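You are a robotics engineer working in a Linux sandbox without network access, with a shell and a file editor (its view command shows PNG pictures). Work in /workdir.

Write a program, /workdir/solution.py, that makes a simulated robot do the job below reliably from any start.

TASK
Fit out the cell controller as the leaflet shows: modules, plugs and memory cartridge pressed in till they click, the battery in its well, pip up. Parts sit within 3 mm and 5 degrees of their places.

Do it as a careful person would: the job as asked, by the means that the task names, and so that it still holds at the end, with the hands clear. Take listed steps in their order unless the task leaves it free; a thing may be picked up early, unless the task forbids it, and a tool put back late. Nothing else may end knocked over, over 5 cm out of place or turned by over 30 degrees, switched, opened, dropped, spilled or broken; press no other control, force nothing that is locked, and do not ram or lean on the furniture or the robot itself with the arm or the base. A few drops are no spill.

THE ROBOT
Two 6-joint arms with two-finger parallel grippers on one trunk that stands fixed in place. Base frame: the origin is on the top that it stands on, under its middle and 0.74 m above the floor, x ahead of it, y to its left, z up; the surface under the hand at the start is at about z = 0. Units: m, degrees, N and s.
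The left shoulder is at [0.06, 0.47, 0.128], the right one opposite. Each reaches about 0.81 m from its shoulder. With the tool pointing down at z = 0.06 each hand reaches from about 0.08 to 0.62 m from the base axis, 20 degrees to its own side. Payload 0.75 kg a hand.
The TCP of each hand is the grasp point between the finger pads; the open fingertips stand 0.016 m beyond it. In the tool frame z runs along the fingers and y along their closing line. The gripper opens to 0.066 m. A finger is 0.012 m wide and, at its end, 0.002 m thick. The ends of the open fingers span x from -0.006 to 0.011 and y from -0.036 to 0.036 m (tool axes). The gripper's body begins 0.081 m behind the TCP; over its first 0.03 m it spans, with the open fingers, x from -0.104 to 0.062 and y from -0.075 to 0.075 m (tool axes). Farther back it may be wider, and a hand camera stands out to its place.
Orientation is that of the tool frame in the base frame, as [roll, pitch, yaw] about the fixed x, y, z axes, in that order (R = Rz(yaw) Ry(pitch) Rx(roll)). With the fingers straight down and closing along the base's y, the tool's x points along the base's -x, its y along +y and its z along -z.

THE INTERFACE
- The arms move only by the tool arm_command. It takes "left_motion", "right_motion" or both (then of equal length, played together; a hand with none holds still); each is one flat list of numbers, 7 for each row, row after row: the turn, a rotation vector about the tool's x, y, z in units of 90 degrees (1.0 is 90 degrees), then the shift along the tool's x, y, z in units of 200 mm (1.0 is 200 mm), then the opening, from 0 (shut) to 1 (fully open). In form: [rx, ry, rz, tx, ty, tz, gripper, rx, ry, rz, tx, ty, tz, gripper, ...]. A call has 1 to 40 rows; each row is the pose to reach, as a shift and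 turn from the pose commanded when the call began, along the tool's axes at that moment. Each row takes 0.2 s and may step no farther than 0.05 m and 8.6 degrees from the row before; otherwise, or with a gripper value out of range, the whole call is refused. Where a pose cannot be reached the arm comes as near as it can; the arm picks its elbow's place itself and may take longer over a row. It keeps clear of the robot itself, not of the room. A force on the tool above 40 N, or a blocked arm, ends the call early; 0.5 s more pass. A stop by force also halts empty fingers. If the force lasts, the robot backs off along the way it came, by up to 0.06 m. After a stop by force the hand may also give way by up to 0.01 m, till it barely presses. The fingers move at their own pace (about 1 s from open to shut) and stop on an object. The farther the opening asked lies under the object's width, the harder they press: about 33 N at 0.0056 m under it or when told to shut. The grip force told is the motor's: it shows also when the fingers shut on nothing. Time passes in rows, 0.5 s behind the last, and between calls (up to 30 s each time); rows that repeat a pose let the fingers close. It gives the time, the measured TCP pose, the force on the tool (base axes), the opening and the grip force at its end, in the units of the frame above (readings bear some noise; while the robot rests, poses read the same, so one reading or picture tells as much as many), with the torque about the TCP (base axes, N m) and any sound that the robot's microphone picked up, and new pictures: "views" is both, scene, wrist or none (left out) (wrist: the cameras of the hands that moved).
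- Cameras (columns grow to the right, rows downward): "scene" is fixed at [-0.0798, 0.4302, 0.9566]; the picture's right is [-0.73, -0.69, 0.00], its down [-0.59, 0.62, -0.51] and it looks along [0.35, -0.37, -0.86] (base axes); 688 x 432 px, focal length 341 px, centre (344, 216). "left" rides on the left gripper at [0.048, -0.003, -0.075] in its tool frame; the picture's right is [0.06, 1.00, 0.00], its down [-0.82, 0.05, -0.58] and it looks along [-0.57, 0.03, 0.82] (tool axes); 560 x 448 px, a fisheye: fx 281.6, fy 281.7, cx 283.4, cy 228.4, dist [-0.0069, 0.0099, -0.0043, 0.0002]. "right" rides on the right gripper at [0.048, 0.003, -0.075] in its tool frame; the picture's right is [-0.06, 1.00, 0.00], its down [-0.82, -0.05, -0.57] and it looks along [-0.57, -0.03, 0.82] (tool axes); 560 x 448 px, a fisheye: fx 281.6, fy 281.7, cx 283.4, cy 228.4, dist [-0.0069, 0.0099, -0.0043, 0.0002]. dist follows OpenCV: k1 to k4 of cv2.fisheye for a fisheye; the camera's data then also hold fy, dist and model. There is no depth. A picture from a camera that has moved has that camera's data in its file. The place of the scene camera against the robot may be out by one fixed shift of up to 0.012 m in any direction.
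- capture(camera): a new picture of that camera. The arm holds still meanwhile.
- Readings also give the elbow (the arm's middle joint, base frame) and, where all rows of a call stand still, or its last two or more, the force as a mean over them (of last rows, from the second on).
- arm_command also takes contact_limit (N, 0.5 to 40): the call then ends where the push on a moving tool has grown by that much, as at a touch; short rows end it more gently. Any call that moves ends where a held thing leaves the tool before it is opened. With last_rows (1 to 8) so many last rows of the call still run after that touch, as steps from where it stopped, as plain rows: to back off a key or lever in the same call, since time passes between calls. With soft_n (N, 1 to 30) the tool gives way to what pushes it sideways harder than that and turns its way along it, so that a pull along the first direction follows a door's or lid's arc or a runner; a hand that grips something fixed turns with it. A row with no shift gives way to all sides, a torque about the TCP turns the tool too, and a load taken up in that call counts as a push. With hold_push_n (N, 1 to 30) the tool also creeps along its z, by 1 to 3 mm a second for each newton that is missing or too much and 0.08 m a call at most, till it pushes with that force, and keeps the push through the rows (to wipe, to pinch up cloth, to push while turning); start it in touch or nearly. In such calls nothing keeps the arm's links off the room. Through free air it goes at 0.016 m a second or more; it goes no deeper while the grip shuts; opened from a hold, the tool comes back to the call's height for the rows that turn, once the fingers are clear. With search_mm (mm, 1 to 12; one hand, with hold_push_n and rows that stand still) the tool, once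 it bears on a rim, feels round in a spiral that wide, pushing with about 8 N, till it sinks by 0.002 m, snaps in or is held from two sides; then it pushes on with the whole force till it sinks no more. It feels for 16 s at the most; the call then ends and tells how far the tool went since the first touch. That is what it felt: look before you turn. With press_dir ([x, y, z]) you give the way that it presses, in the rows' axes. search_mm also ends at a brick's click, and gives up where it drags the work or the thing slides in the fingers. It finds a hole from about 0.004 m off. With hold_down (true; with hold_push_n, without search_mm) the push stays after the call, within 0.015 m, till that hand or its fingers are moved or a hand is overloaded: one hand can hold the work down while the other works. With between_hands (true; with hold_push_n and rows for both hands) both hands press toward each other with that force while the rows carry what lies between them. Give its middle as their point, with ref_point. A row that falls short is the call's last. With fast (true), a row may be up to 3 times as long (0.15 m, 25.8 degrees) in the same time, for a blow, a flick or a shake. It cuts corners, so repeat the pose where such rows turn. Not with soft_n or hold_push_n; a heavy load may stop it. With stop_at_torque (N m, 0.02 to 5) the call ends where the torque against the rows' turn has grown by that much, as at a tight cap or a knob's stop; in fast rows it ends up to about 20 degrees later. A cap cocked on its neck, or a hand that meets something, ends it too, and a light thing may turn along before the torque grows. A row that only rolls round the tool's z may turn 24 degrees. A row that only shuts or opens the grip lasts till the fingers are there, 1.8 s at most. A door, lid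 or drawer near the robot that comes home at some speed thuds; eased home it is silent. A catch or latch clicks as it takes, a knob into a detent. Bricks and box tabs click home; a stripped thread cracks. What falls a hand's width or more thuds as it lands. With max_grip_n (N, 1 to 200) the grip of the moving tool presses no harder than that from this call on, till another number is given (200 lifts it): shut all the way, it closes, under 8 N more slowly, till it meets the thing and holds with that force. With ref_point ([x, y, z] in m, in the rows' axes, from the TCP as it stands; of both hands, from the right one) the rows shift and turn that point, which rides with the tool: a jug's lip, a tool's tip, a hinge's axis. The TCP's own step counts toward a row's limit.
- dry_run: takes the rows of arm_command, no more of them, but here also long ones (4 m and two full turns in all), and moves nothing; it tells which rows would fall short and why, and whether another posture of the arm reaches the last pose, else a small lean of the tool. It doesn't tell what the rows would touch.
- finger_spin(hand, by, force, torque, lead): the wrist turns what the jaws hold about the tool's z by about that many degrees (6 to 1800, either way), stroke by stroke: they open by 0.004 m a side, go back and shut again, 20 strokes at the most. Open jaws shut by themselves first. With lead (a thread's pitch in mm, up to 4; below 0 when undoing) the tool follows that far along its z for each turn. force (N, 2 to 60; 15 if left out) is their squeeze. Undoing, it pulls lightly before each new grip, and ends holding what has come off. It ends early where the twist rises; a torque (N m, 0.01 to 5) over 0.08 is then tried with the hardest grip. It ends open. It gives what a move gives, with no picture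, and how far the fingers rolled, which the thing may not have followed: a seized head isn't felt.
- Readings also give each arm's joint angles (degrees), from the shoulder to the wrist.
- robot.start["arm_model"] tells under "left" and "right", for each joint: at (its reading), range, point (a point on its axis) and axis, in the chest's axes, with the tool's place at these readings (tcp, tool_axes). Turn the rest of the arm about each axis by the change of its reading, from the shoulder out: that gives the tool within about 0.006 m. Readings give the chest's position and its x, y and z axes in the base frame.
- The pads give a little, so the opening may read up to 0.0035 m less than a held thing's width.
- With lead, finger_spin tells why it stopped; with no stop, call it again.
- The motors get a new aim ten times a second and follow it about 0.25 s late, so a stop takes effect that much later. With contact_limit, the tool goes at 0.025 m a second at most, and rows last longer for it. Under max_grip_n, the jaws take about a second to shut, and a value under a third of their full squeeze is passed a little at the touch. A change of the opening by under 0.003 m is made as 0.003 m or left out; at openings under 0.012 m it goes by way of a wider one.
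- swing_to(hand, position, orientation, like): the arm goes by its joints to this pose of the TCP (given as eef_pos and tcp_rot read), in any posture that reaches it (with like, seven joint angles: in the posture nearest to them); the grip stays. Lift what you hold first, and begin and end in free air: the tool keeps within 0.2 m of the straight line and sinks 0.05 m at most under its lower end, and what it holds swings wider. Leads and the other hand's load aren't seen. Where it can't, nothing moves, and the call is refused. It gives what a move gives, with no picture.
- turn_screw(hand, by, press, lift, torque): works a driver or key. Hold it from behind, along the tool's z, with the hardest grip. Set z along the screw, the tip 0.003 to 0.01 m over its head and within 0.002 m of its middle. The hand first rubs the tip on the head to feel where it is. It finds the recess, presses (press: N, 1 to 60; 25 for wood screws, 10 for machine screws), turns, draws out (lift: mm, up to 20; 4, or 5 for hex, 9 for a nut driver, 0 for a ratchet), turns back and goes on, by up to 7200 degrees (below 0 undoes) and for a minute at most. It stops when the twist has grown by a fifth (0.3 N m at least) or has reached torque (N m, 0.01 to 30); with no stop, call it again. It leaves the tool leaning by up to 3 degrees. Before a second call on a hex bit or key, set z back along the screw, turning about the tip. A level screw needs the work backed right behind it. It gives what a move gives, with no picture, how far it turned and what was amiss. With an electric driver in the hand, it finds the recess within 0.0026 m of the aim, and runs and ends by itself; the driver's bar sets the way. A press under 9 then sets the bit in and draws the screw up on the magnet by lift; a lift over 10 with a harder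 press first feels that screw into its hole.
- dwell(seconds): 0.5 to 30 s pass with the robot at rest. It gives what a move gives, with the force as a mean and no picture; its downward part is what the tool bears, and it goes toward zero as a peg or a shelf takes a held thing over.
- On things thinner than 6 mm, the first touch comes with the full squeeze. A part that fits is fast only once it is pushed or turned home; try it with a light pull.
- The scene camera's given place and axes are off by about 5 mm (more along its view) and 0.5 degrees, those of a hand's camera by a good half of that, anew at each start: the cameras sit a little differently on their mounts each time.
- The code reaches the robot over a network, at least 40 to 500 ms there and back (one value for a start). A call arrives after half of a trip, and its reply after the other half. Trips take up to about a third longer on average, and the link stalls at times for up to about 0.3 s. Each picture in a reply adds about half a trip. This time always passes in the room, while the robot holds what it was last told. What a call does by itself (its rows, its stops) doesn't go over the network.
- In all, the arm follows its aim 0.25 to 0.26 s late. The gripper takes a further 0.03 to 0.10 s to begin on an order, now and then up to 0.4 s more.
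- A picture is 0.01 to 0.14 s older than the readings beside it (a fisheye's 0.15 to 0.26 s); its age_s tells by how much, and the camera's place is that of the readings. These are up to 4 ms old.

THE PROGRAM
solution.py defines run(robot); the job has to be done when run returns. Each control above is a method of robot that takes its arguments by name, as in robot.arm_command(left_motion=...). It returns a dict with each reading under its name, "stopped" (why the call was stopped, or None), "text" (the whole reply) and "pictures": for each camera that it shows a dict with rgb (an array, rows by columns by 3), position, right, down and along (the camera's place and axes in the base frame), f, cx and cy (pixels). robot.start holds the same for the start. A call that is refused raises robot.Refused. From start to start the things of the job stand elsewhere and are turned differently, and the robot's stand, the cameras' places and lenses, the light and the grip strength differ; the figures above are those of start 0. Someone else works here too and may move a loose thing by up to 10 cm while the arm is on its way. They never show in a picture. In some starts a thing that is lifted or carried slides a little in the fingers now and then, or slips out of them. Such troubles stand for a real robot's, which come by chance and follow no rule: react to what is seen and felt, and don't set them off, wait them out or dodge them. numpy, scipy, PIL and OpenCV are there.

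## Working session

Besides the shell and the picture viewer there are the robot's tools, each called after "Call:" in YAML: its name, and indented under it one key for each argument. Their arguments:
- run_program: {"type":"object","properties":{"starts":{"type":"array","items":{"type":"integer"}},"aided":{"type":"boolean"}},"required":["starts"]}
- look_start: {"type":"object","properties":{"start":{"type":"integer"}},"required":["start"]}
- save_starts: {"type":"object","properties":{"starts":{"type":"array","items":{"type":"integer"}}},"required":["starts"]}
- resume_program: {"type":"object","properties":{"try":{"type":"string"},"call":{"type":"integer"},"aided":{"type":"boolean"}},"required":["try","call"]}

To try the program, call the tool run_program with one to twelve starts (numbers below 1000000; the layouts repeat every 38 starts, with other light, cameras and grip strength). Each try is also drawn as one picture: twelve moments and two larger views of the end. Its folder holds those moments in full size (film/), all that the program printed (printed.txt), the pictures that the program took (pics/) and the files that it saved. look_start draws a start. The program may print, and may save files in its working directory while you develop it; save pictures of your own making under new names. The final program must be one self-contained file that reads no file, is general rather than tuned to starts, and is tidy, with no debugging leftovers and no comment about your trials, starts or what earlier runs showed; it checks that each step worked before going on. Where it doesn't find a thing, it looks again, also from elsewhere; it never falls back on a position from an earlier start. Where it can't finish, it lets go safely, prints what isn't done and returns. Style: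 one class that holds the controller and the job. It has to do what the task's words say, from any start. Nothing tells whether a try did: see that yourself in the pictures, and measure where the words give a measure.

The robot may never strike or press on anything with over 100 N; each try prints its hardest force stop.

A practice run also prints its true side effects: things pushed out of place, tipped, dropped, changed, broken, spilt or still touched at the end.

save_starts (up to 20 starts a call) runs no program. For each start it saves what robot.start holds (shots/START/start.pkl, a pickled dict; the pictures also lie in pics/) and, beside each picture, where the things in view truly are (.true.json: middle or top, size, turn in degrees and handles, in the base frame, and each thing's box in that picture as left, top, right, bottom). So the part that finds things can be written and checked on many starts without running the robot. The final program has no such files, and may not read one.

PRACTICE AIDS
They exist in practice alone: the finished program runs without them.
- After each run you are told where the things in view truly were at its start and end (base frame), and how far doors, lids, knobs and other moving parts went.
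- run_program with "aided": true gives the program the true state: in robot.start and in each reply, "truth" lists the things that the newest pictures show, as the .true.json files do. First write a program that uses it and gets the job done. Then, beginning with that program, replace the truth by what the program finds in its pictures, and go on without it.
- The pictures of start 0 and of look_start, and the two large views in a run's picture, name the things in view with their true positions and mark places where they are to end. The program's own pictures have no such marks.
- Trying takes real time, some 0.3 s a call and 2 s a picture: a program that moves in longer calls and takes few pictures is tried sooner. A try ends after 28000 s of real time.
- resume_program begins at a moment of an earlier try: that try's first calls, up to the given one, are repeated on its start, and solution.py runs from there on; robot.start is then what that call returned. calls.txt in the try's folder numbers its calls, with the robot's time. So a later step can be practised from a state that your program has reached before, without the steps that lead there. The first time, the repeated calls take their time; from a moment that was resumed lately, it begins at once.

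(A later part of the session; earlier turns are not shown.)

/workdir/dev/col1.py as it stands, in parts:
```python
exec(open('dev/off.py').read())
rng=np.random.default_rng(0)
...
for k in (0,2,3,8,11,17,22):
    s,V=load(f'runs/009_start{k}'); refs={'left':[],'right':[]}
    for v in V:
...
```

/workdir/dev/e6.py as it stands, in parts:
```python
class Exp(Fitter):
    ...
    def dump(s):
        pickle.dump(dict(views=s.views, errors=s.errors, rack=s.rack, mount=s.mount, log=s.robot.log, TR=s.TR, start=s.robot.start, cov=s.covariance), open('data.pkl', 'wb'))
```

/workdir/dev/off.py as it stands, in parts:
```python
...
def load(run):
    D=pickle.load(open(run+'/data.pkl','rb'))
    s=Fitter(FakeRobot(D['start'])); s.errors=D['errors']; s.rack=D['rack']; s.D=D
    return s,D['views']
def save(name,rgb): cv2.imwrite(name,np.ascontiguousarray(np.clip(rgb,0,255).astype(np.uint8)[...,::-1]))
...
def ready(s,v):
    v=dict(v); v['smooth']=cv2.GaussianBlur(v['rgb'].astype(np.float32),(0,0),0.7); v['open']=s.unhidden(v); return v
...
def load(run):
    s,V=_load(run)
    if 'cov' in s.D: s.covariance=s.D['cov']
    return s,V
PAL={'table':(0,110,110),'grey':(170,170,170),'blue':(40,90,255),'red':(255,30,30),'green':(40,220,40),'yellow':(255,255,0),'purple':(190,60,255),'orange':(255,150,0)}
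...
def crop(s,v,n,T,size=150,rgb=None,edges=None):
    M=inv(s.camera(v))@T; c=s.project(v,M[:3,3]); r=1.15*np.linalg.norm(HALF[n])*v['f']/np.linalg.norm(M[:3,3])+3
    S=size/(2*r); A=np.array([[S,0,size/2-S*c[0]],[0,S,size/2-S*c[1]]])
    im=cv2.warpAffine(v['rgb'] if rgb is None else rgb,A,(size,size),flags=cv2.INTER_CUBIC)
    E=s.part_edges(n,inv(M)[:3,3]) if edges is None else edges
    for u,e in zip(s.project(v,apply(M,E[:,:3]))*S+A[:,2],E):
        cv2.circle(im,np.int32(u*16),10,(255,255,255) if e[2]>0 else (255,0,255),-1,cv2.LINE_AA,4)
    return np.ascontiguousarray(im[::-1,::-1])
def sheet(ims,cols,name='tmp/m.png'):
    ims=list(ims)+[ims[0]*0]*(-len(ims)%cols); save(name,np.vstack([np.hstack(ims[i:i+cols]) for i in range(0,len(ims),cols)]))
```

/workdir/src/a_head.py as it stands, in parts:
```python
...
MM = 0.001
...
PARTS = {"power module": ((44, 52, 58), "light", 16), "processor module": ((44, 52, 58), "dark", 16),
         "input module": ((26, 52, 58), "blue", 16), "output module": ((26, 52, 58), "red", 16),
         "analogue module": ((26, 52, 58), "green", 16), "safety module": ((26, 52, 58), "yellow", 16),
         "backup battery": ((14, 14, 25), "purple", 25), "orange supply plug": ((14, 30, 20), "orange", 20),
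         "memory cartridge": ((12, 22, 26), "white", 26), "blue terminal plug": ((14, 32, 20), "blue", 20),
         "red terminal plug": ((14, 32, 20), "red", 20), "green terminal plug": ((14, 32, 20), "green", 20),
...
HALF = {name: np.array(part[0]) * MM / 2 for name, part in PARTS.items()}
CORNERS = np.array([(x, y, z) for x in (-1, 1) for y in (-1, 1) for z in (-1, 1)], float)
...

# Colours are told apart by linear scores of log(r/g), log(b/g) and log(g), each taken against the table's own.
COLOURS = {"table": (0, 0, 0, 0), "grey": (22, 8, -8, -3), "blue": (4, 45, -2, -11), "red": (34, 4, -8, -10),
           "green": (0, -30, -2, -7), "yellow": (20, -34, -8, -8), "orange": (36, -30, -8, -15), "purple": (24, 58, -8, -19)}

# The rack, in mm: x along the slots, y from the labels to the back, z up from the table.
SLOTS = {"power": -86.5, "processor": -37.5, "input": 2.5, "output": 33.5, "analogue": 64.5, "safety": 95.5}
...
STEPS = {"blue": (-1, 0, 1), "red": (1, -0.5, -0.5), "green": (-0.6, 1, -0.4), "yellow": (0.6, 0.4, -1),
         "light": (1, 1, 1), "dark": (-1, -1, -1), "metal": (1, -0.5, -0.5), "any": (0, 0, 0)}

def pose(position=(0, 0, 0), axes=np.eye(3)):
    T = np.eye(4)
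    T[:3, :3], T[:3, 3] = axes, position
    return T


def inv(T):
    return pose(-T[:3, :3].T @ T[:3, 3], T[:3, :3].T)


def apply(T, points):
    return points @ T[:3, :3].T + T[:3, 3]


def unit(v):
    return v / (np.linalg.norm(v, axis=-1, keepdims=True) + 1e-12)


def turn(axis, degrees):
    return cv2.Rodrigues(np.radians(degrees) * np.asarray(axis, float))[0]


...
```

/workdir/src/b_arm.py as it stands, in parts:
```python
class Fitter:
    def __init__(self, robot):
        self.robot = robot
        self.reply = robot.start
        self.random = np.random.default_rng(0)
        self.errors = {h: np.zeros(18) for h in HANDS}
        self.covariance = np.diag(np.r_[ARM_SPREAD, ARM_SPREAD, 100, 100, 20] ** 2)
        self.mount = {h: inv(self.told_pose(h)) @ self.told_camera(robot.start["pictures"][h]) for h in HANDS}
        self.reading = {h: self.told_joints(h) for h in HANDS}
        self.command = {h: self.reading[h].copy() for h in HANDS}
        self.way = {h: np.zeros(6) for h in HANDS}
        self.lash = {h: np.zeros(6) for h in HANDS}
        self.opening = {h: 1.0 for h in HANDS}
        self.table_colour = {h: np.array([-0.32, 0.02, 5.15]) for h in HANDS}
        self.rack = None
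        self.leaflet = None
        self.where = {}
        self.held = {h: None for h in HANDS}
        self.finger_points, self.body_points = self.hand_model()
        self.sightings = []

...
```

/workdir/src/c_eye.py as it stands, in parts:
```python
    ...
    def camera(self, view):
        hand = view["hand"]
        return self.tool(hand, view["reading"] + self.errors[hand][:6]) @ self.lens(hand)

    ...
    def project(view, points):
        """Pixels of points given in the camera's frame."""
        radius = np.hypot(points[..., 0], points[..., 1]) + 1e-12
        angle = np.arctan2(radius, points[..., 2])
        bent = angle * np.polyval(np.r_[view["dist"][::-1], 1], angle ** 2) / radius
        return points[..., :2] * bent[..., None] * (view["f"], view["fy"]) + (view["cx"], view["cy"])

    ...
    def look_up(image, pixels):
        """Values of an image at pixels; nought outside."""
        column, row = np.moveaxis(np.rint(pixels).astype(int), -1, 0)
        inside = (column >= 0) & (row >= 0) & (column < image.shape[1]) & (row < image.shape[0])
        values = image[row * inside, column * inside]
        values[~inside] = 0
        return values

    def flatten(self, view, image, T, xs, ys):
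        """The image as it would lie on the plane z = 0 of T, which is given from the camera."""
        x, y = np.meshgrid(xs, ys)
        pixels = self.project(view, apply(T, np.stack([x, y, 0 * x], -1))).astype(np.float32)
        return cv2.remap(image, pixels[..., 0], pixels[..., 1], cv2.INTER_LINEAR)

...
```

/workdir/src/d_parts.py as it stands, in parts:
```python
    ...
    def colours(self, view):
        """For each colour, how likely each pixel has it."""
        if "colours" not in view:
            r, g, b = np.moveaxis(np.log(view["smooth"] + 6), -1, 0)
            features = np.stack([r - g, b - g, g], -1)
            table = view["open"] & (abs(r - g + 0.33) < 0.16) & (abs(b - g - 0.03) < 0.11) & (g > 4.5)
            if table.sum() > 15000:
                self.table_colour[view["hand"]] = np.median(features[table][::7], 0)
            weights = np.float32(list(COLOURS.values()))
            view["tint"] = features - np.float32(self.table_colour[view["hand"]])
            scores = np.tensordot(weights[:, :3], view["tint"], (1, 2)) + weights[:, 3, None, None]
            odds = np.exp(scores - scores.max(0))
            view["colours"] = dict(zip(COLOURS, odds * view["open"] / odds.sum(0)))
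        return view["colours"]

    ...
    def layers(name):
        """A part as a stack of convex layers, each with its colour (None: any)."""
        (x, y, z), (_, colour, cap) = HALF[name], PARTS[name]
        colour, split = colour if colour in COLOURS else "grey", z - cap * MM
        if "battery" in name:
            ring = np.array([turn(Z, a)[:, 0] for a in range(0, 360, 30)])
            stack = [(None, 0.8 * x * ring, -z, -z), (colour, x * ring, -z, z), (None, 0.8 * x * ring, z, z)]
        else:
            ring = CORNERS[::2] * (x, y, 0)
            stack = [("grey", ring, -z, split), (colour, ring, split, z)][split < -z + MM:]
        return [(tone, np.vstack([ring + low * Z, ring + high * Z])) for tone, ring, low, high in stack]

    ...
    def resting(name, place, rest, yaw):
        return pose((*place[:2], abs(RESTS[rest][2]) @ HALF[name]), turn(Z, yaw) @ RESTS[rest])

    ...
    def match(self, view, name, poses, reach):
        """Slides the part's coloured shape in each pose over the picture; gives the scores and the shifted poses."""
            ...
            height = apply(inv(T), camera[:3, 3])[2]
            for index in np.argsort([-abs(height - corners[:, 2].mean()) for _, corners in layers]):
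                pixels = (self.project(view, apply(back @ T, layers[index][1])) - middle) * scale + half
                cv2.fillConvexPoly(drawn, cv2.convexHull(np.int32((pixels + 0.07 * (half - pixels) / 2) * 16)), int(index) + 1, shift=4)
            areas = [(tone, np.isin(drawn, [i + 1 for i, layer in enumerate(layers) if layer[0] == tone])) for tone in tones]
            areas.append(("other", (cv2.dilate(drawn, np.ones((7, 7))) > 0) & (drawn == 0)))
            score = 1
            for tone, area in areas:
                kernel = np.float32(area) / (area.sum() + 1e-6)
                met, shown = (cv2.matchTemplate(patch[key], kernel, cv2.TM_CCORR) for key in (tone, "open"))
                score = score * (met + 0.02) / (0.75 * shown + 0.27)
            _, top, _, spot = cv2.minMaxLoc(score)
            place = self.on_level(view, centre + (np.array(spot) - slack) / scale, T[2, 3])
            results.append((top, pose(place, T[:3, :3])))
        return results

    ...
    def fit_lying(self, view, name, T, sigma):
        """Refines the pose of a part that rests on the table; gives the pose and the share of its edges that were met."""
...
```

View /workdir/tmp/m.png

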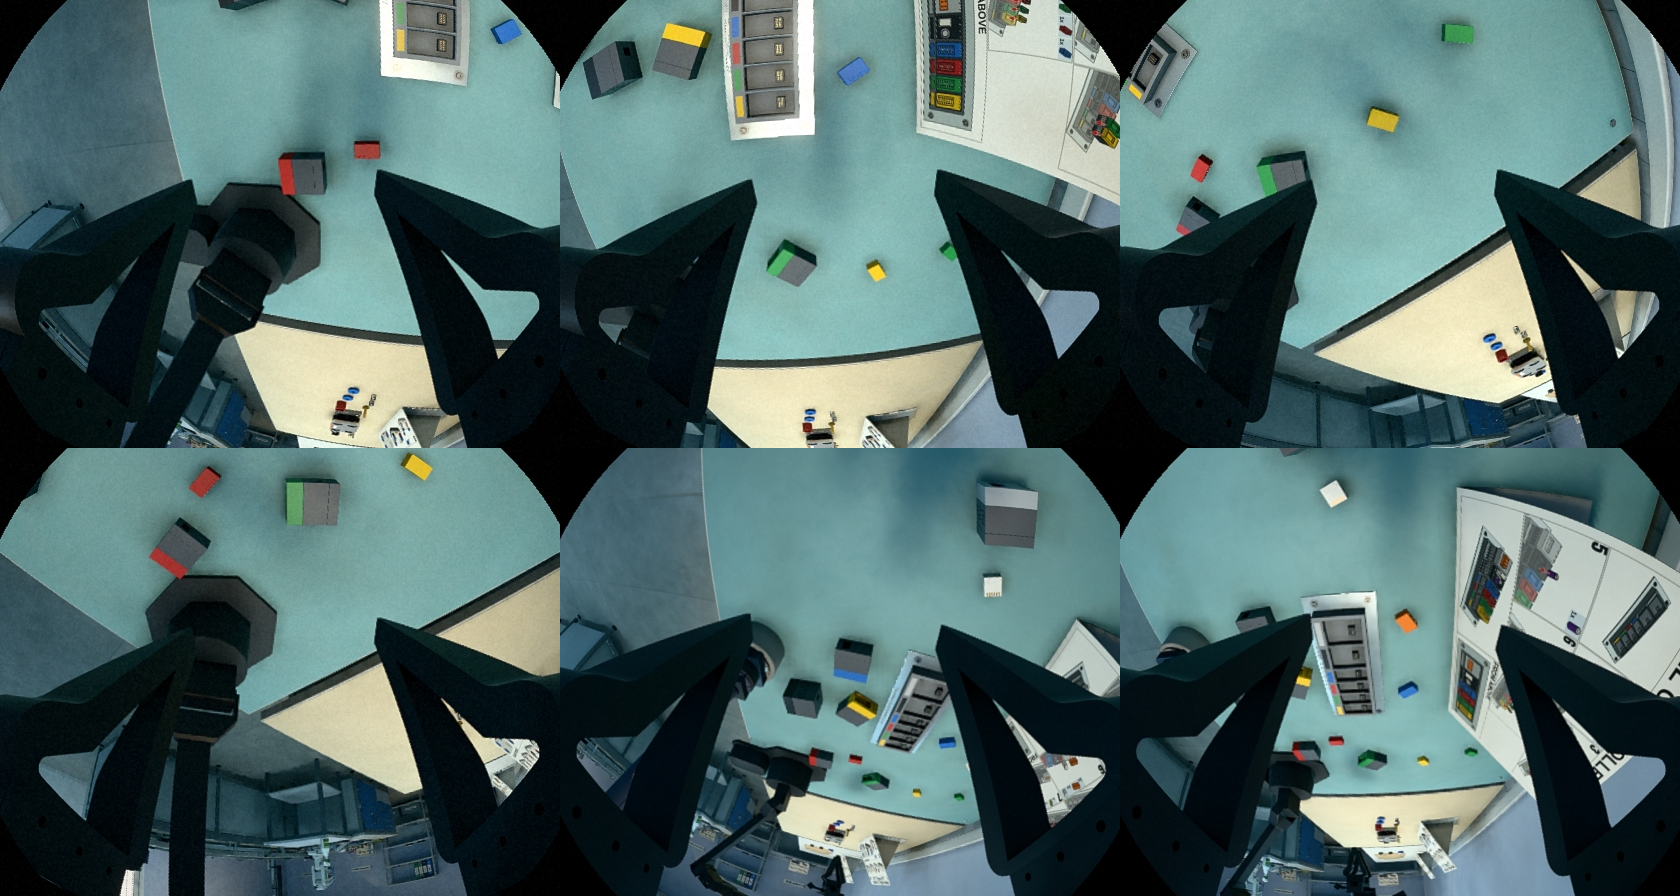

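View /workdir/start0/pics/000_scene.png

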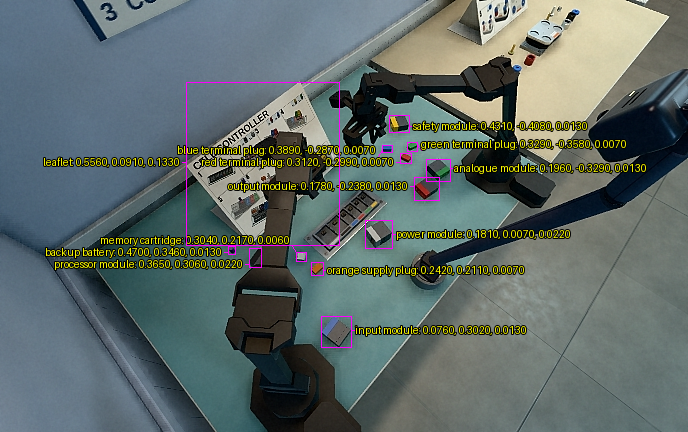

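```bash
cd /workdir && cat > dev/p1.py <<'E'
exec(open('dev/off.py').read())
ims=[]; out={}
for k in (0,2,3,8,11,17,22):
    s,V=load(f'runs/009_start{k}')
    for i,v in enumerate(V):
        n=v['tag']
        if n not in PARTS: continue
        v=ready(s,v); t=time.process_time()
        c={x['name']:x for x in v['truth']}.get(n)
        if c is None: continue
        c=np.array(c['centre'])
        rest='upright' if 'battery' in n else 'side'
        R=s.match(v,n,[s.resting(n,c,rest,y) for y in (range(0,360,10) if rest=='side' else [0])],0.008)
        sc,T=max(R,key=lambda r:r[0]); t1=time.process_time()-t
        T2,sc2=s.fit_lying(v,n,T,2.5)
        out[k,i]=(n,T2,sc,sc2)
        im=crop(s,v,n,T2,130); cv2.putText(im,'%d %.2f %.2f'%(k,sc,sc2),(1,10),0,.35,(255,255,0)); cv2.putText(im,'%.1f %.1f %.1f'%tuple((T2[:3,3]-c)*1000),(1,126),0,.35,(255,255,0)); ims.append(im)
print(len(ims),t1,time.process_time()-t)
sheet(ims,13); pickle.dump(out,open('tmp/p1.pkl','wb'))
E
python3 dev/p1.py
```

```text
Traceback (most recent call last):
  File "/workdir/dev/p1.py", line 13, in <module>
    R=s.match(v,n,[s.resting(n,c,rest,y) for y in (range(0,360,10) if rest=='side' else [0])],0.008)
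  File "<string>", line 623, in match
  File "<string>", line 606, in layers
TypeError: slice indices must be integers or None or have an __index__ method
```

View /workdir/tmp/m.png

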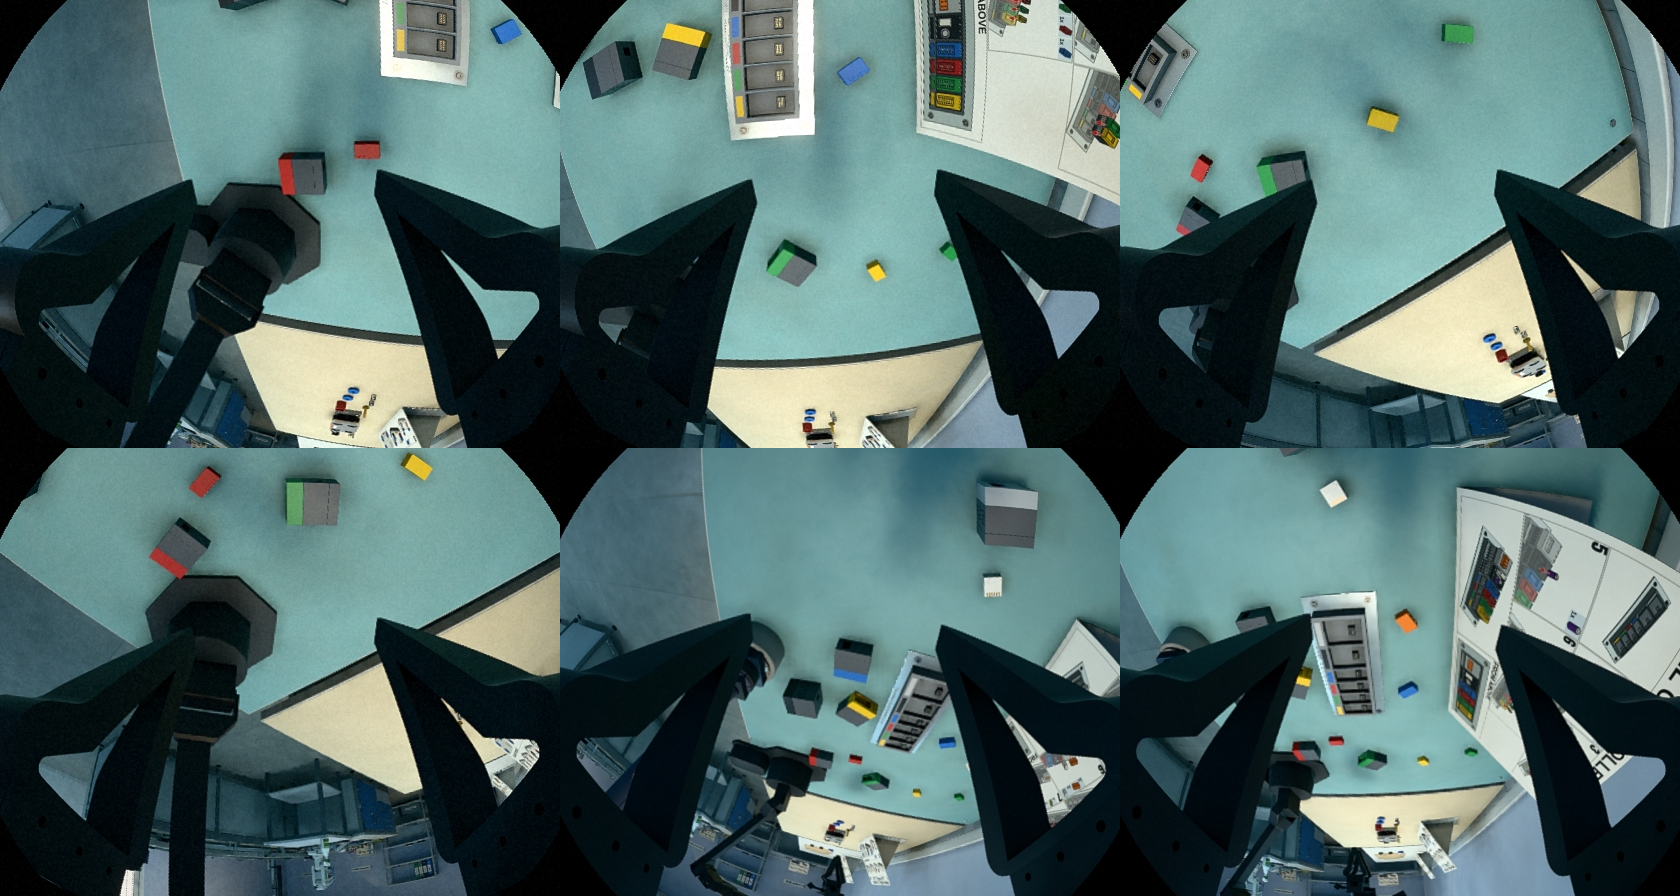

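```bash
cd /workdir && sed -i 's/\[split < -z + MM:\]/[int(split < -z + MM):]/' src/d_parts.py && python3 dev/p1.py
```

```text
Traceback (most recent call last):
  File "/workdir/dev/p1.py", line 13, in <module>
    R=s.match(v,n,[s.resting(n,c,rest,y) for y in (range(0,360,10) if rest=='side' else [0])],0.008)
  File "<string>", line 647, in match
  File "<string>", line 647, in <genexpr>
cv2.error: OpenCV(4.12.0) /io/opencv/modules/imgproc/src/templmatch.cpp:1168: error: (-215:Assertion failed) (depth == CV_8U || depth == CV_32F) && type == _templ.type() && _img.dims() <= 2 in function 'matchTemplate'
```

```bash
cd /workdir && sed -i 's|kernel = np.float32(area) / (area.sum() + 1e-6)|kernel = np.float32(area / (area.sum() + 1e-6))|' src/d_parts.py && python3 dev/p1.py
```

```text
127 0.177983188999999 0.20641939500000106
```

View /workdir/tmp/m.png

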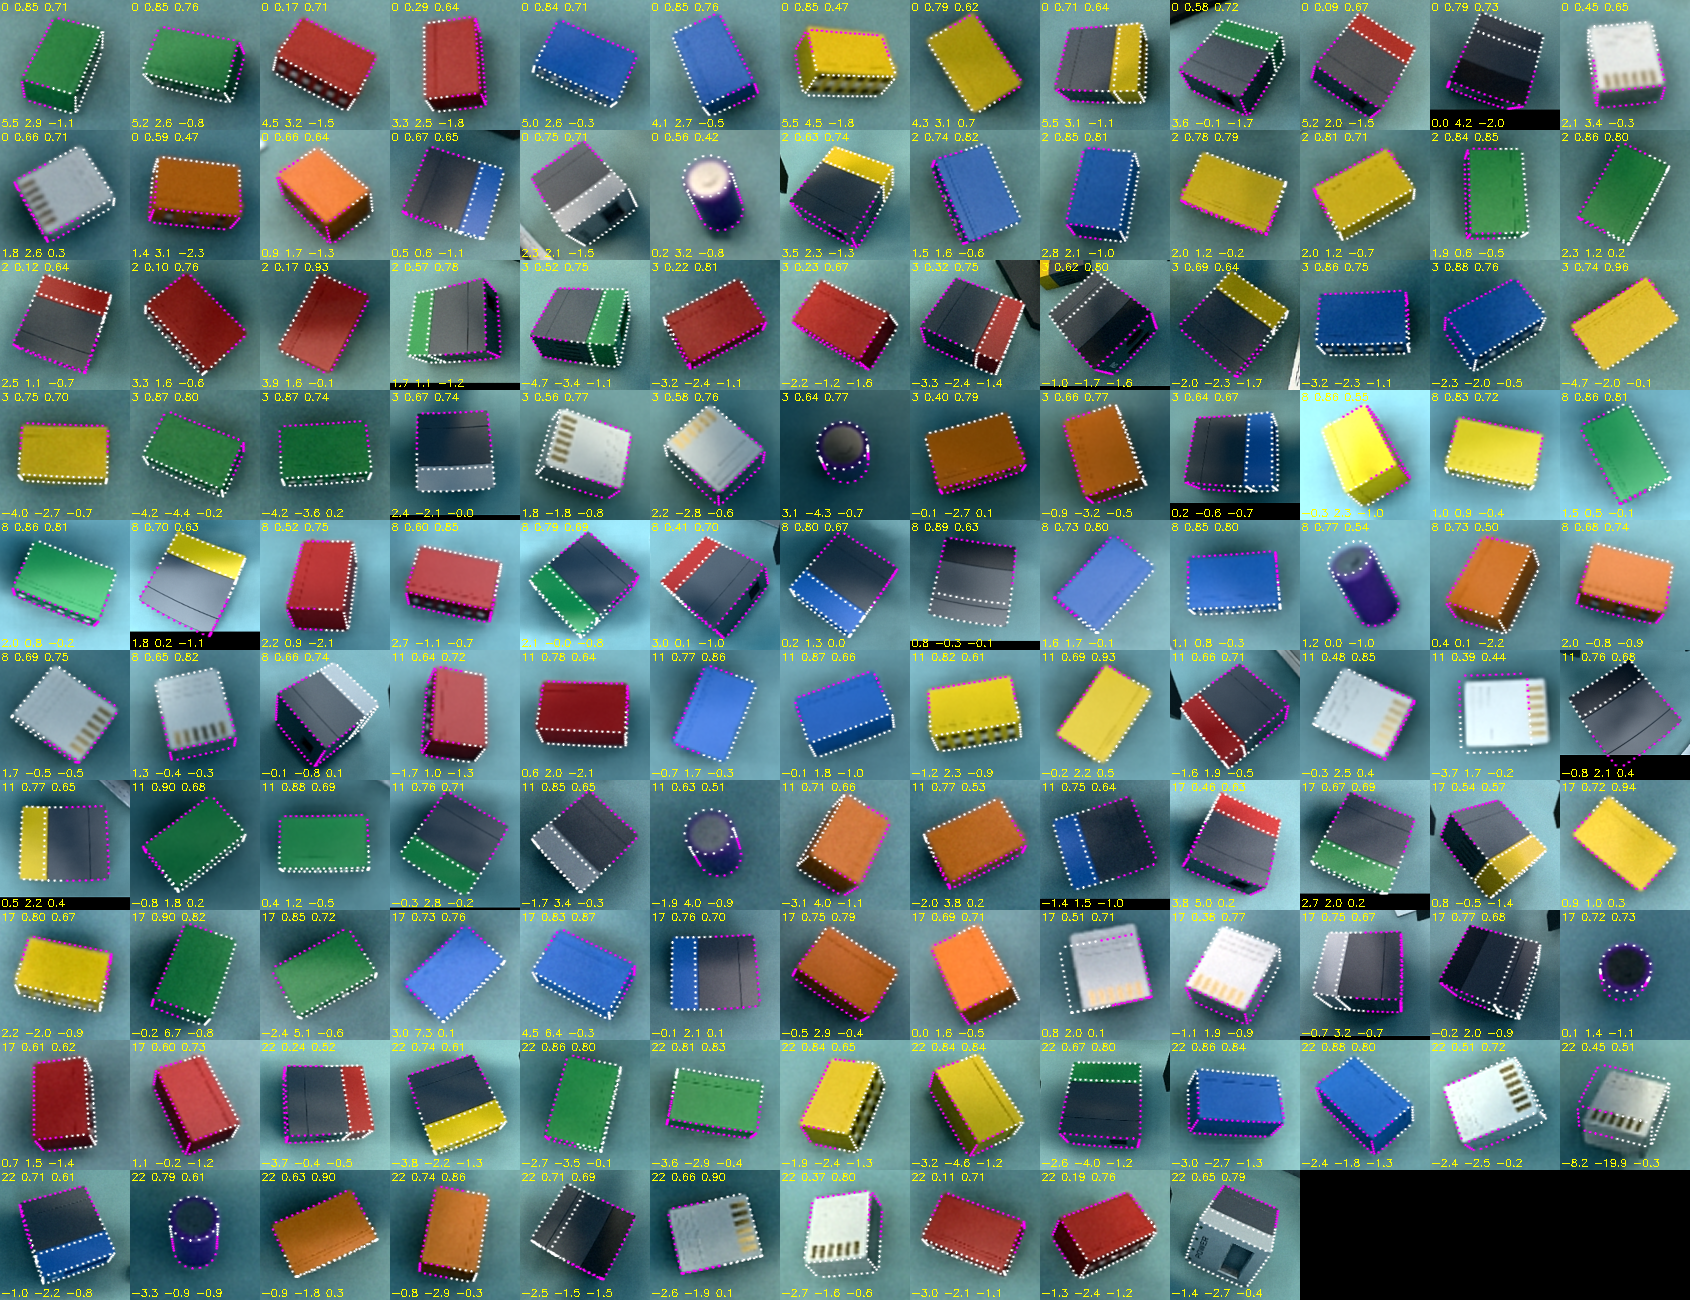

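```bash
cd /workdir && cat > dev/p2.py <<'E'
exec(open('dev/off.py').read())
out=pickle.load(open('tmp/p1.pkl','rb')); rng=np.random.default_rng(0)
F=[];L=[];N=[]
for (k,i),(n,T,sc,sc2) in out.items():
    if i==min(j for kk,j in out if kk==k): s,V=load(f'runs/009_start{k}')
    v=ready(s,V[i]); s.colours(v)
    if sc2<0.6 and 'cartridge' in n: continue
    cam=s.camera(v); back=inv(cam); lay=s.layers(n); d=np.zeros(v['open'].shape,np.uint8)
    h=apply(inv(T),cam[:3,3])[2]
    for idx in np.argsort([-abs(h-c[:,2].mean()) for _,c in lay]):
        cv2.fillConvexPoly(d,cv2.convexHull(np.int32(s.project(v,apply(back@T,lay[idx][1]))*16)),int(idx)+1,shift=4)
    def add(m,l,c):
        f=v['tint'][m&v['open']]
        if len(f): F.append(f[rng.integers(len(f),size=c)]); L.extend([l]*c); N.extend([n]*c)
    tones={t for t,_ in lay if t}
    for t in tones:
        m=np.isin(d,[j+1 for j,l in enumerate(lay) if l[0]==t]).astype(np.uint8)
        add(cv2.erode(m,np.ones((5,5)))>0,t,600 if t=='purple' else 300 if t!='grey' else 400)
    others=np.zeros_like(d)
    for m,W in v['where'].items():
        if m!=n: cv2.fillConvexPoly(others,cv2.convexHull(np.int32(s.project(v,apply(back,W[:3,3]+CORNERS*np.linalg.norm(HALF[m]))))),1)
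    cv2.fillConvexPoly(others,cv2.convexHull(np.int32(s.project(v,apply(back@s.rack,np.array([(x,y,z) for x in np.linspace(-.15,.15,9) for y in (-.065,.06) for z in (0,.025)]))))),1)
    add((cv2.dilate(d,np.ones((25,25)))>0)&(cv2.dilate(d,np.ones((7,7)))==0)&(others==0),'table',300)
F=np.vstack(F); pickle.dump((F,np.array(L),np.array(N)),open('tmp/p2.pkl','wb'))
W=np.zeros((800,1600,3),np.uint8)
for j in rng.permutation(len(F))[:60000]:
    f=F[j]; c=PAL[L[j]] if L[j]!='table' else (0,200,200)
    if 'cartridge' in N[j] and L[j]=='grey': c=(255,190,230)
    cv2.circle(W,(int(250+f[0]*170),int(400-f[1]*170)),0,c,-1)
    if abs(f[1])<.5 and -1<f[0]<1.2: cv2.circle(W,(int(1150+f[0]*380),int(200-f[2]*190)),0,c,-1)
save('tmp/m.png',W)
E
python3 dev/p2.py && echo ok
```

```text
ok
```

View /workdir/tmp/m.png

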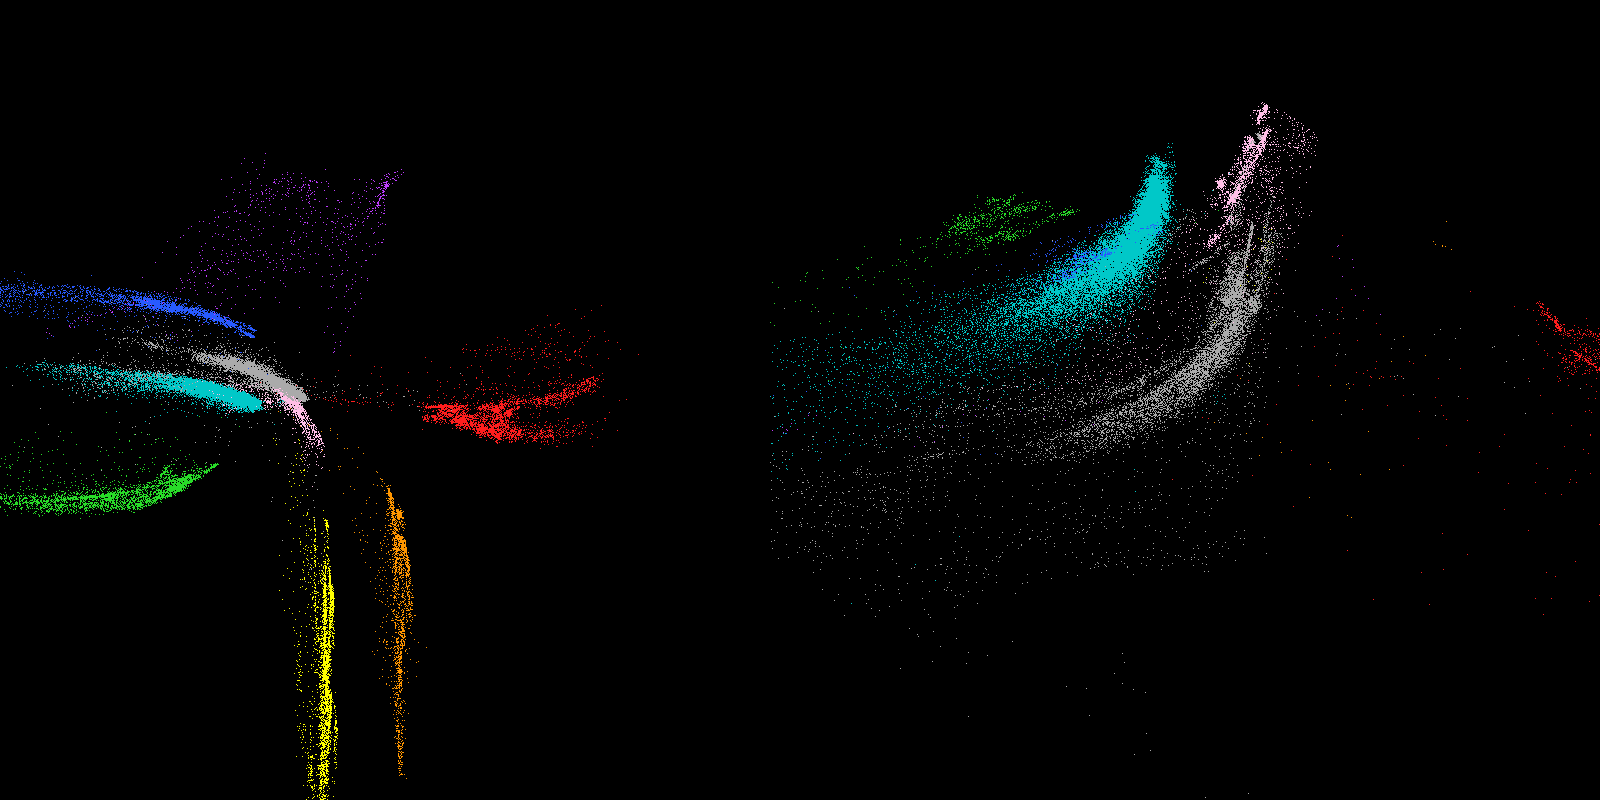

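```bash
cd /workdir && sed -i "s|f=v\['tint'\]\[m&v\['open'\]\]|f=np.c_[v['smooth'][m\&v['open']],np.tile(s.table_colour[v['hand']],((m\&v['open']).sum(),1))]|; /^W=np.zeros/,\$d" dev/p2.py && python3 dev/p2.py && cat > dev/p3.py <<'E'
exec(open('dev/off.py').read())
from scipy.optimize import minimize
F,L,N=pickle.load(open('tmp/p2.pkl','rb')); names=list(COLOURS)
rgb=F[:,:3]; tc=F[:,3:]; tab=np.exp(np.c_[tc[:,0]+tc[:,2],tc[:,2],tc[:,1]+tc[:,2]])-6
y=np.array([names.index(l) for l in L]); w=1/np.bincount(y)[y]**.5; w/=w.sum()
rng=np.random.default_rng(0)
def train(Xf,lam=2e-5):
    Xf=np.c_[Xf,np.ones(len(Xf))]; K=len(names); Y1=np.eye(K)[y]
    def f(p):
        W=p.reshape(K,-1); S=Xf@W.T; S-=S.max(1,keepdims=True); P=np.exp(S); P/=P.sum(1,keepdims=True)
        Pt=P[np.arange(len(y)),y]; q=0.995*Pt+0.005/K; g=(0.995*Pt/q*w)[:,None]*(P-Y1)
        return -(w*np.log(q)).sum()+lam*(W[:,:-1]**2).sum()/10,(g.T@Xf+np.c_[lam*W[:,:-1]/5,np.zeros(K)]).ravel()
    r=minimize(f,np.zeros(K*Xf.shape[1]),jac=True,method='L-BFGS-B',options=dict(maxiter=400)); W=r.x.reshape(K,-1)
    p=(Xf@W.T).argmax(1)
    print('%.4f'%r.fun,{n:round(float((p[y==i]==i).mean()),3) for i,n in enumerate(names)},'cart',(p==y)[(N=='memory cartridge')&(y==1)].mean().round(3))
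    return W-W[0]
for c in (6,30,80,300):
    l=np.log((rgb+c)/(tab+c))*(150+c)/150; print(c,end=' '); W=train(np.c_[l[:,0]-l[:,1],l[:,2]-l[:,1],l[:,1]],4e-6)
    print(W.round(1).tolist())
E
python3 dev/p3.py
```

```text
6 0.1236 {'table': 0.992, 'grey': 0.904, 'blue': 0.984, 'red': 0.991, 'green': 0.997, 'yellow': 0.998, 'orange': 0.995, 'purple': 0.99} cart 0.855
[[0.0, 0.0, 0.0, 0.0], [33.5, 25.9, -11.8, -4.3], [8.5, 98.8, 18.4, -9.7], [45.4, 22.8, -14.3, -14.0], [-10.5, -19.1, 3.9, -6.9], [8.4, -20.2, -5.4, -9.5], [40.5, -11.0, -17.5, -23.6], [16.7, 88.0, 4.5, -12.4]]
30 0.0669 {'table': 0.99, 'grey': 0.954, 'blue': 0.987, 'red': 0.991, 'green': 0.998, 'yellow': 0.998, 'orange': 0.995, 'purple': 0.996} cart 0.944
[[0.0, 0.0, 0.0, 0.0], [53.3, 34.7, -15.4, -6.5], [18.9, 78.7, 6.6, -9.0], [66.1, 32.3, -18.7, -17.1], [-16.4, -18.3, 2.2, -7.5], [18.4, -15.0, -9.4, -10.2], [59.6, 6.1, -21.8, -21.6], [46.2, 71.1, -10.4, -12.8]]
80 0.0531 {'table': 0.994, 'grey': 0.973, 'blue': 0.988, 'red': 0.99, 'green': 0.998, 'yellow': 0.998, 'orange': 0.994, 'purple': 0.999} cart 0.978
[[0.0, 0.0, 0.0, 0.0], [61.4, 32.9, -12.1, -7.7], [12.4, 82.5, 4.7, -10.5], [76.3, 33.7, -16.3, -19.7], [-17.2, -21.5, -2.3, -8.3], [28.4, -14.7, -10.0, -11.6], [68.1, 10.1, -18.1, -20.3], [51.6, 73.2, -7.9, -13.2]]
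300 0.0552 {'table': 0.995, 'grey': 0.975, 'blue': 0.987, 'red': 0.991, 'green': 0.997, 'yellow': 0.999, 'orange': 0.995, 'purple': 1.0} cart 0.973
[[0.0, 0.0, 0.0, 0.0], [65.7, 31.1, -5.8, -8.1], [5.9, 96.0, -0.5, -14.7], [85.2, 34.9, -11.7, -22.5], [-18.6, -26.3, -6.6, -8.8], [37.2, -16.4, -9.1, -13.6], [75.2, 7.0, -13.1, -21.9], [49.9, 79.4, -3.6, -13.0]]
```

```bash
cd /workdir && python3 - <<'E'
import re
p='src/a_head.py'; t=open(p).read()
a=t.index('# Colours are told apart'); b=t.index('# The rack, in mm')
t=t[:a]+'''# Colours are told apart by linear scores of a pixel's tint: red less green, blue less green, and green, against the table.
COLOURS = {"table": (0, 0, 0, 0), "grey": (94, 50, -18, -7.7), "blue": (19, 126, 7, -10.5), "red": (117, 52, -25, -19.7),
           "green": (-26, -33, -4, -8.3), "yellow": (44, -23, -15, -11.6), "orange": (104, 15, -28, -20.3),
           "purple": (79, 112, -12, -13.2)}

'''+t[b:]
open(p,'w').write(t)
p='src/b_arm.py'; t=open(p).read()
t=t.replace("np.array([-0.32, 0.02, 5.15])","np.float32([120, 166, 170])")
open(p,'w').write(t)
p='src/d_parts.py'; t=open(p).read()
a=t.index('            r, g, b = np.moveaxis(np.log(view["smooth"] + 6)'); b=t.index('            scores = np.tensordot')
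t=t[:a]+'''            pixels = view["smooth"][::3, ::3][view["open"][::3, ::3]]
            r, g, b = np.log(pixels + 6).T
            table = (abs(r - g + 0.33) < 0.16) & (abs(b - g - 0.03) < 0.11) & (g > 4.5)
            if table.sum() > 1700:
                self.table_colour[view["hand"]] = np.median(pixels[table], 0)
            r, g, b = np.moveaxis(np.log((view["smooth"] + 80) / (self.table_colour[view["hand"]] + 80)), -1, 0)
            view["tint"] = np.stack([r - g, b - g, g], -1)
            weights = np.float32(list(COLOURS.values()))
'''+t[b:]
open(p,'w').write(t)
E
cat > dev/p4.py <<'E'
exec(open('dev/off.py').read())
out=pickle.load(open('tmp/p1.pkl','rb')); ims=[]
for (k,i),(n,T,sc,sc2) in out.items():
    if i==min(j for kk,j in out if kk==k): s,V=load(f'runs/009_start{k}')
    if 'plug' not in n: continue
    v=ready(s,V[i]); M=inv(s.camera(v))@T; eye=inv(M)[:3,3]; sg=np.sign(eye[2]); h=HALF[n]
    c=unit(eye-sg*h[2]*Z)[2]*sg
    if c<0.15: continue
    im=s.flatten(v,v['rgb'],M@pose((0,0,sg*h[2]),turn(Z,90)),np.arange(-.02,.02,.00025),np.arange(-.009,.009,.00025))
    top=s.flatten(v,v['rgb'],M@pose((h[0],0,0),np.array([Y,Z*sg,X*sg]).T),np.arange(-.02,.02,.00025),np.arange(-.011,.011,.00025))
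    im=np.vstack([top,im]).astype(float); im=np.ascontiguousarray(np.clip(255*(im/255)**.7,0,255).astype(np.uint8))
    cv2.putText(im,'%d %d'%(k,np.degrees(np.arcsin(c))),(1,10),0,.35,(255,255,255)); ims.append(im)
sheet(ims,10)
E
python3 dev/p4.py && echo ok
```

```text
ok
```

View /workdir/tmp/m.png

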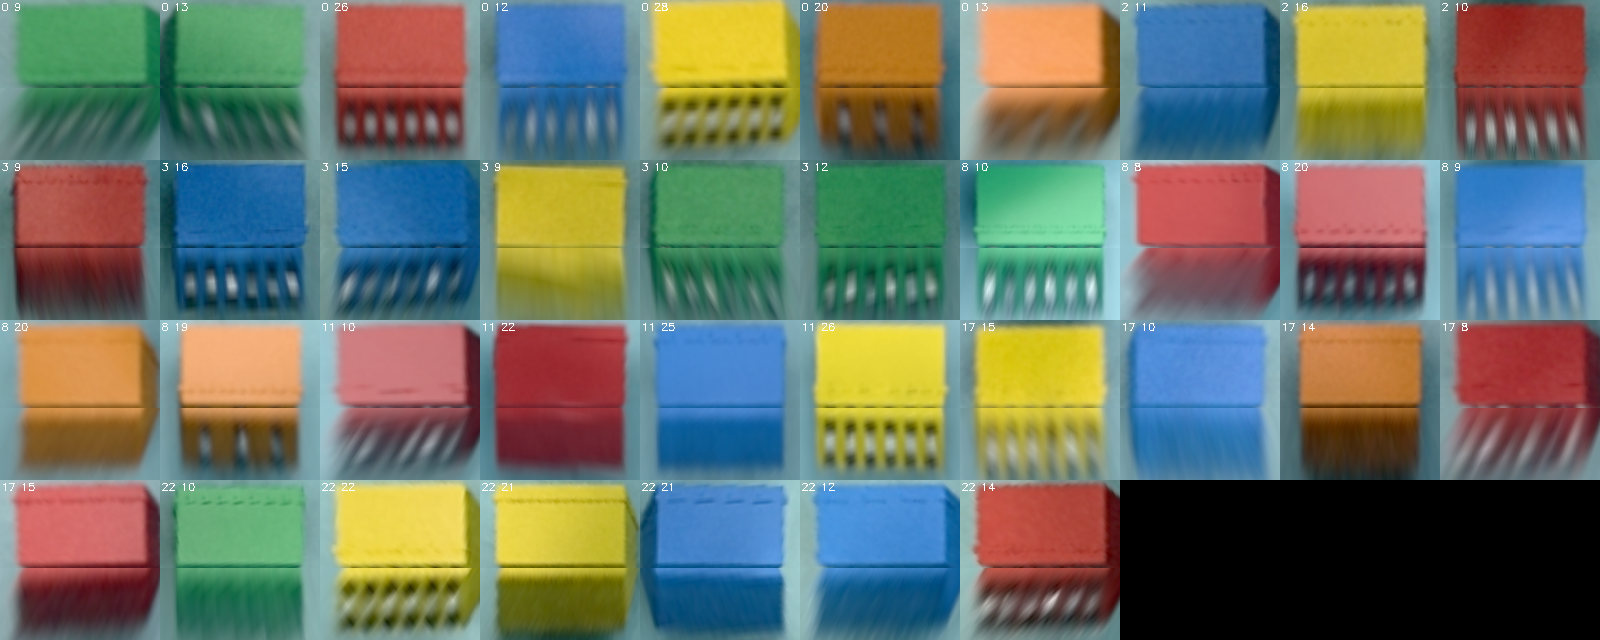

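```bash
cd /workdir && python3 - <<'E'
import json,glob,collections
c=collections.Counter()
for f in glob.glob('shots/*/pics/*scene.true.json'):
    d=json.load(open(f)); d=d if isinstance(d,list) else d.get('things',d)
    for t in d: c[t['name'],t.get('tilt')]+=1
print(sorted(c.items(),key=str))
E
cat >> src/d_parts.py <<'E'

    def tints(self, view, T, points):
        """The tint at points of a part, and whether most of them show."""
        self.colours(view)
        pixels = self.project(view, apply(inv(self.camera(view)) @ T, points * MM))
        tint = cv2.remap(view["tint"], *np.float32(np.moveaxis(pixels, -1, 0)), cv2.INTER_LINEAR)
        return tint, self.look_up(view["open"], pixels).mean() > 0.8

    def marks(self, view, name, T):
        """How well the part's marks bear out that its top is where T has it: over 1 is sure, under -1 surely not."""
        half, colour, cap = HALF[name] / MM, *PARTS[name][1:]
        eye = apply(inv(T), self.camera(view)[:3, 3]) / MM
        facing = (abs(eye) - half) / np.linalg.norm(eye)
        if "plug" in name:
            x, y = np.meshgrid(np.arange(-2, 2.1), np.arange(-12, 12.1, 0.5))
            tint, shown = self.tints(view, T, np.stack([x, y, 0 * x + np.sign(eye[2]) * half[2]], -1))
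            screws = (tint - cv2.GaussianBlur(tint, (1, 0), sigmaX=0, sigmaY=4)).mean(1).std(0).sum()
            return np.sign(eye[2]) * np.log(screws / 0.03) * 2 * np.clip(4 * facing[2], 0, 1) * shown
        if "battery" in name:
            return 1.0
        axis = int(facing[1] > facing[0] and "module" in name)
        across, offset = np.meshgrid(np.linspace(-0.7, 0.7, 12) * half[1 - axis], [-4, -3, -2, 2, 3, 4])
        points = np.sign(eye[axis]) * half[axis] * np.eye(3)[axis] + across[..., None] * np.eye(3)[1 - axis]
        tint, shown = self.tints(view, T, points + (offset + (half[2] - cap if "module" in name else -6))[..., None] * Z)
        step = tint[3:].mean(0) - tint[:3].mean(0)
        step = np.c_[step[:, 0] + step[:, 2], step[:, 2], step[:, 1] + step[:, 2]]
        step = step @ unit(np.array(STEPS[colour], float))
        return (np.median(step) if "module" in name else step.mean()) / 0.04 * shown * (facing[axis] > 0.15)
E
sed -i 's/"metal": (1, -0.5, -0.5), "any"/"metal": (1, -0.5, -0.5), "white": (-1, 0, 1), "any"/' src/a_head.py
cat > dev/p5.py <<'E'
exec(open('dev/off.py').read())
import collections
R=collections.defaultdict(list)
for k in (0,2,3,8,11,17,22):
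    s,V=load(f'runs/009_start{k}')
    for i,v in enumerate(V):
        n=v['tag']
        if n not in PARTS or 'battery' in n: continue
        v=ready(s,v)
        c={x['name']:x for x in v['truth']}.get(n)
        if c is None: continue
        sc,T=max(s.match(v,n,[s.resting(n,np.array(c['centre']),'side',y) for y in range(0,360,15)],0.008),key=lambda r:r[0])
        o=[]
        for a in (0,180) if 'plug' in n else (0,90,180,270):
            T2,sc2=s.fit_lying(v,n,pose(T[:3,3],turn(Z,a)@T[:3,:3]),2.5); o.append((s.marks(v,n,T2),sc2))
        o.sort(reverse=True)
        R[n].append('%.2f:'%sc+('%.1f'%o[0][0] if 'plug' in n else '%.1f/%.1f(%.2f)'%(o[0][0],o[1][0],o[0][1])))
for n in R: print(n,' '.join(R[n]))
E
python3 dev/p5.py
```

```text
[(('analogue module', 90), 40), (('backup battery', 0), 39), (('blue terminal plug', 90), 39), (('green terminal plug', 90), 40), (('input module', 90), 40), (('leaflet', 0), 39), (('memory cartridge', 90), 40), (('orange supply plug', 90), 40), (('output module', 90), 40), (('power module', 90), 40), (('processor module', 90), 40), (('red terminal plug', 90), 40), (('safety module', 90), 40), (('yellow terminal plug', 90), 40)]
green terminal plug 0.88:0.4 0.86:2.1 0.84:0.8 0.86:0.1 0.87:1.8 0.85:3.1 0.90:-0.0 0.88:2.8 0.87:1.1 0.86:0.8 0.91:0.0 0.91:1.2 0.93:0.3 0.89:0.6
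red terminal plug 0.79:4.4 0.78:0.3 0.84:3.0 0.83:-0.0 0.80:0.3 0.83:0.2 0.81:0.7 0.76:3.7 0.75:1.0 0.83:2.7 0.78:1.4 0.79:1.0 0.82:1.1 0.82:2.2
blue terminal plug 0.86:2.9 0.86:-0.0 0.82:2.0 0.87:2.0 0.84:4.2 0.84:2.9 0.84:0.0 0.89:2.1 0.83:0.0 0.90:2.6 0.79:0.3 0.89:1.0 0.84:2.5 0.90:1.8
yellow terminal plug 0.92:2.2 0.87:0.0 0.86:0.2 0.87:0.8 0.89:0.0 0.86:0.8 0.90:0.3 0.89:1.4 0.84:3.9 0.79:0.0 0.84:-0.0 0.88:2.9 0.92:2.0 0.88:2.0
safety module 0.81:12.7/0.1(0.64) 0.73:22.2/0.5(0.74) 0.78:18.7/0.5(0.65) 0.76:19.6/-0.0(0.63) 0.83:13.8/0.2(0.65) 0.85:12.8/-0.1(0.56) 0.78:21.7/0.1(0.61)
analogue module 0.77:7.2/0.0(0.72) 0.72:6.0/0.0(0.78) 0.70:5.8/0.0(0.75) 0.75:8.0/0.1(0.69) 0.78:7.1/0.1(0.71) 0.79:5.6/0.1(0.68) 0.76:7.9/0.2(0.80)
output module 0.74:11.4/0.1(0.67) 0.72:10.1/0.0(0.65) 0.69:8.8/0.2(0.75) 0.81:13.2/0.0(0.69) 0.85:14.0/0.1(0.71) 0.71:13.3/0.1(0.63) 0.74:13.1/0.2(0.67)
processor module 0.87:7.5/0.0(0.72) 0.75:11.3/-1.4(0.82) 0.89:7.1/0.7(0.72) 0.80:5.6/1.5(0.67) 0.87:6.2/0.3(0.69) 0.74:4.7/-0.5(0.71)
memory cartridge 0.83:2.1/0.1(0.66) 0.84:1.6/0.2(0.72) 0.87:2.7/0.3(0.77) 0.84:4.9/0.4(0.75) 0.85:3.0/0.2(0.74) 0.84:2.1/0.4(0.81) 0.84:3.7/0.0(0.85) 0.81:3.4/0.1(0.95) 0.81:4.4/0.0(0.92) 0.83:3.8/-0.1(0.77) 0.84:3.0/0.3(0.72) 0.56:0.4/-0.3(0.38) 0.65:4.8/0.7(0.90) 0.21:2.3/-0.0(0.79)
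orange supply plug 0.81:3.2 0.76:0.7 0.85:1.6 0.86:0.0 0.81:2.2 0.75:3.5 0.76:0.2 0.81:1.2 0.77:0.7 0.78:-0.0 0.86:0.1 0.82:0.0
input module 0.71:6.6/0.5(0.66) 0.81:8.6/-0.4(0.67) 0.78:8.3/0.3(0.66) 0.75:6.5/0.2(0.65) 0.73:8.8/0.8(0.70) 0.86:8.9/0.3(0.62)
power module 0.91:13.4/0.6(0.71) 0.84:16.4/1.1(0.74) 0.83:15.0/0.0(0.73) 0.89:12.4/0.4(0.66) 0.88:16.7/0.5(0.67) 0.84:21.5/15.9(0.48)
```

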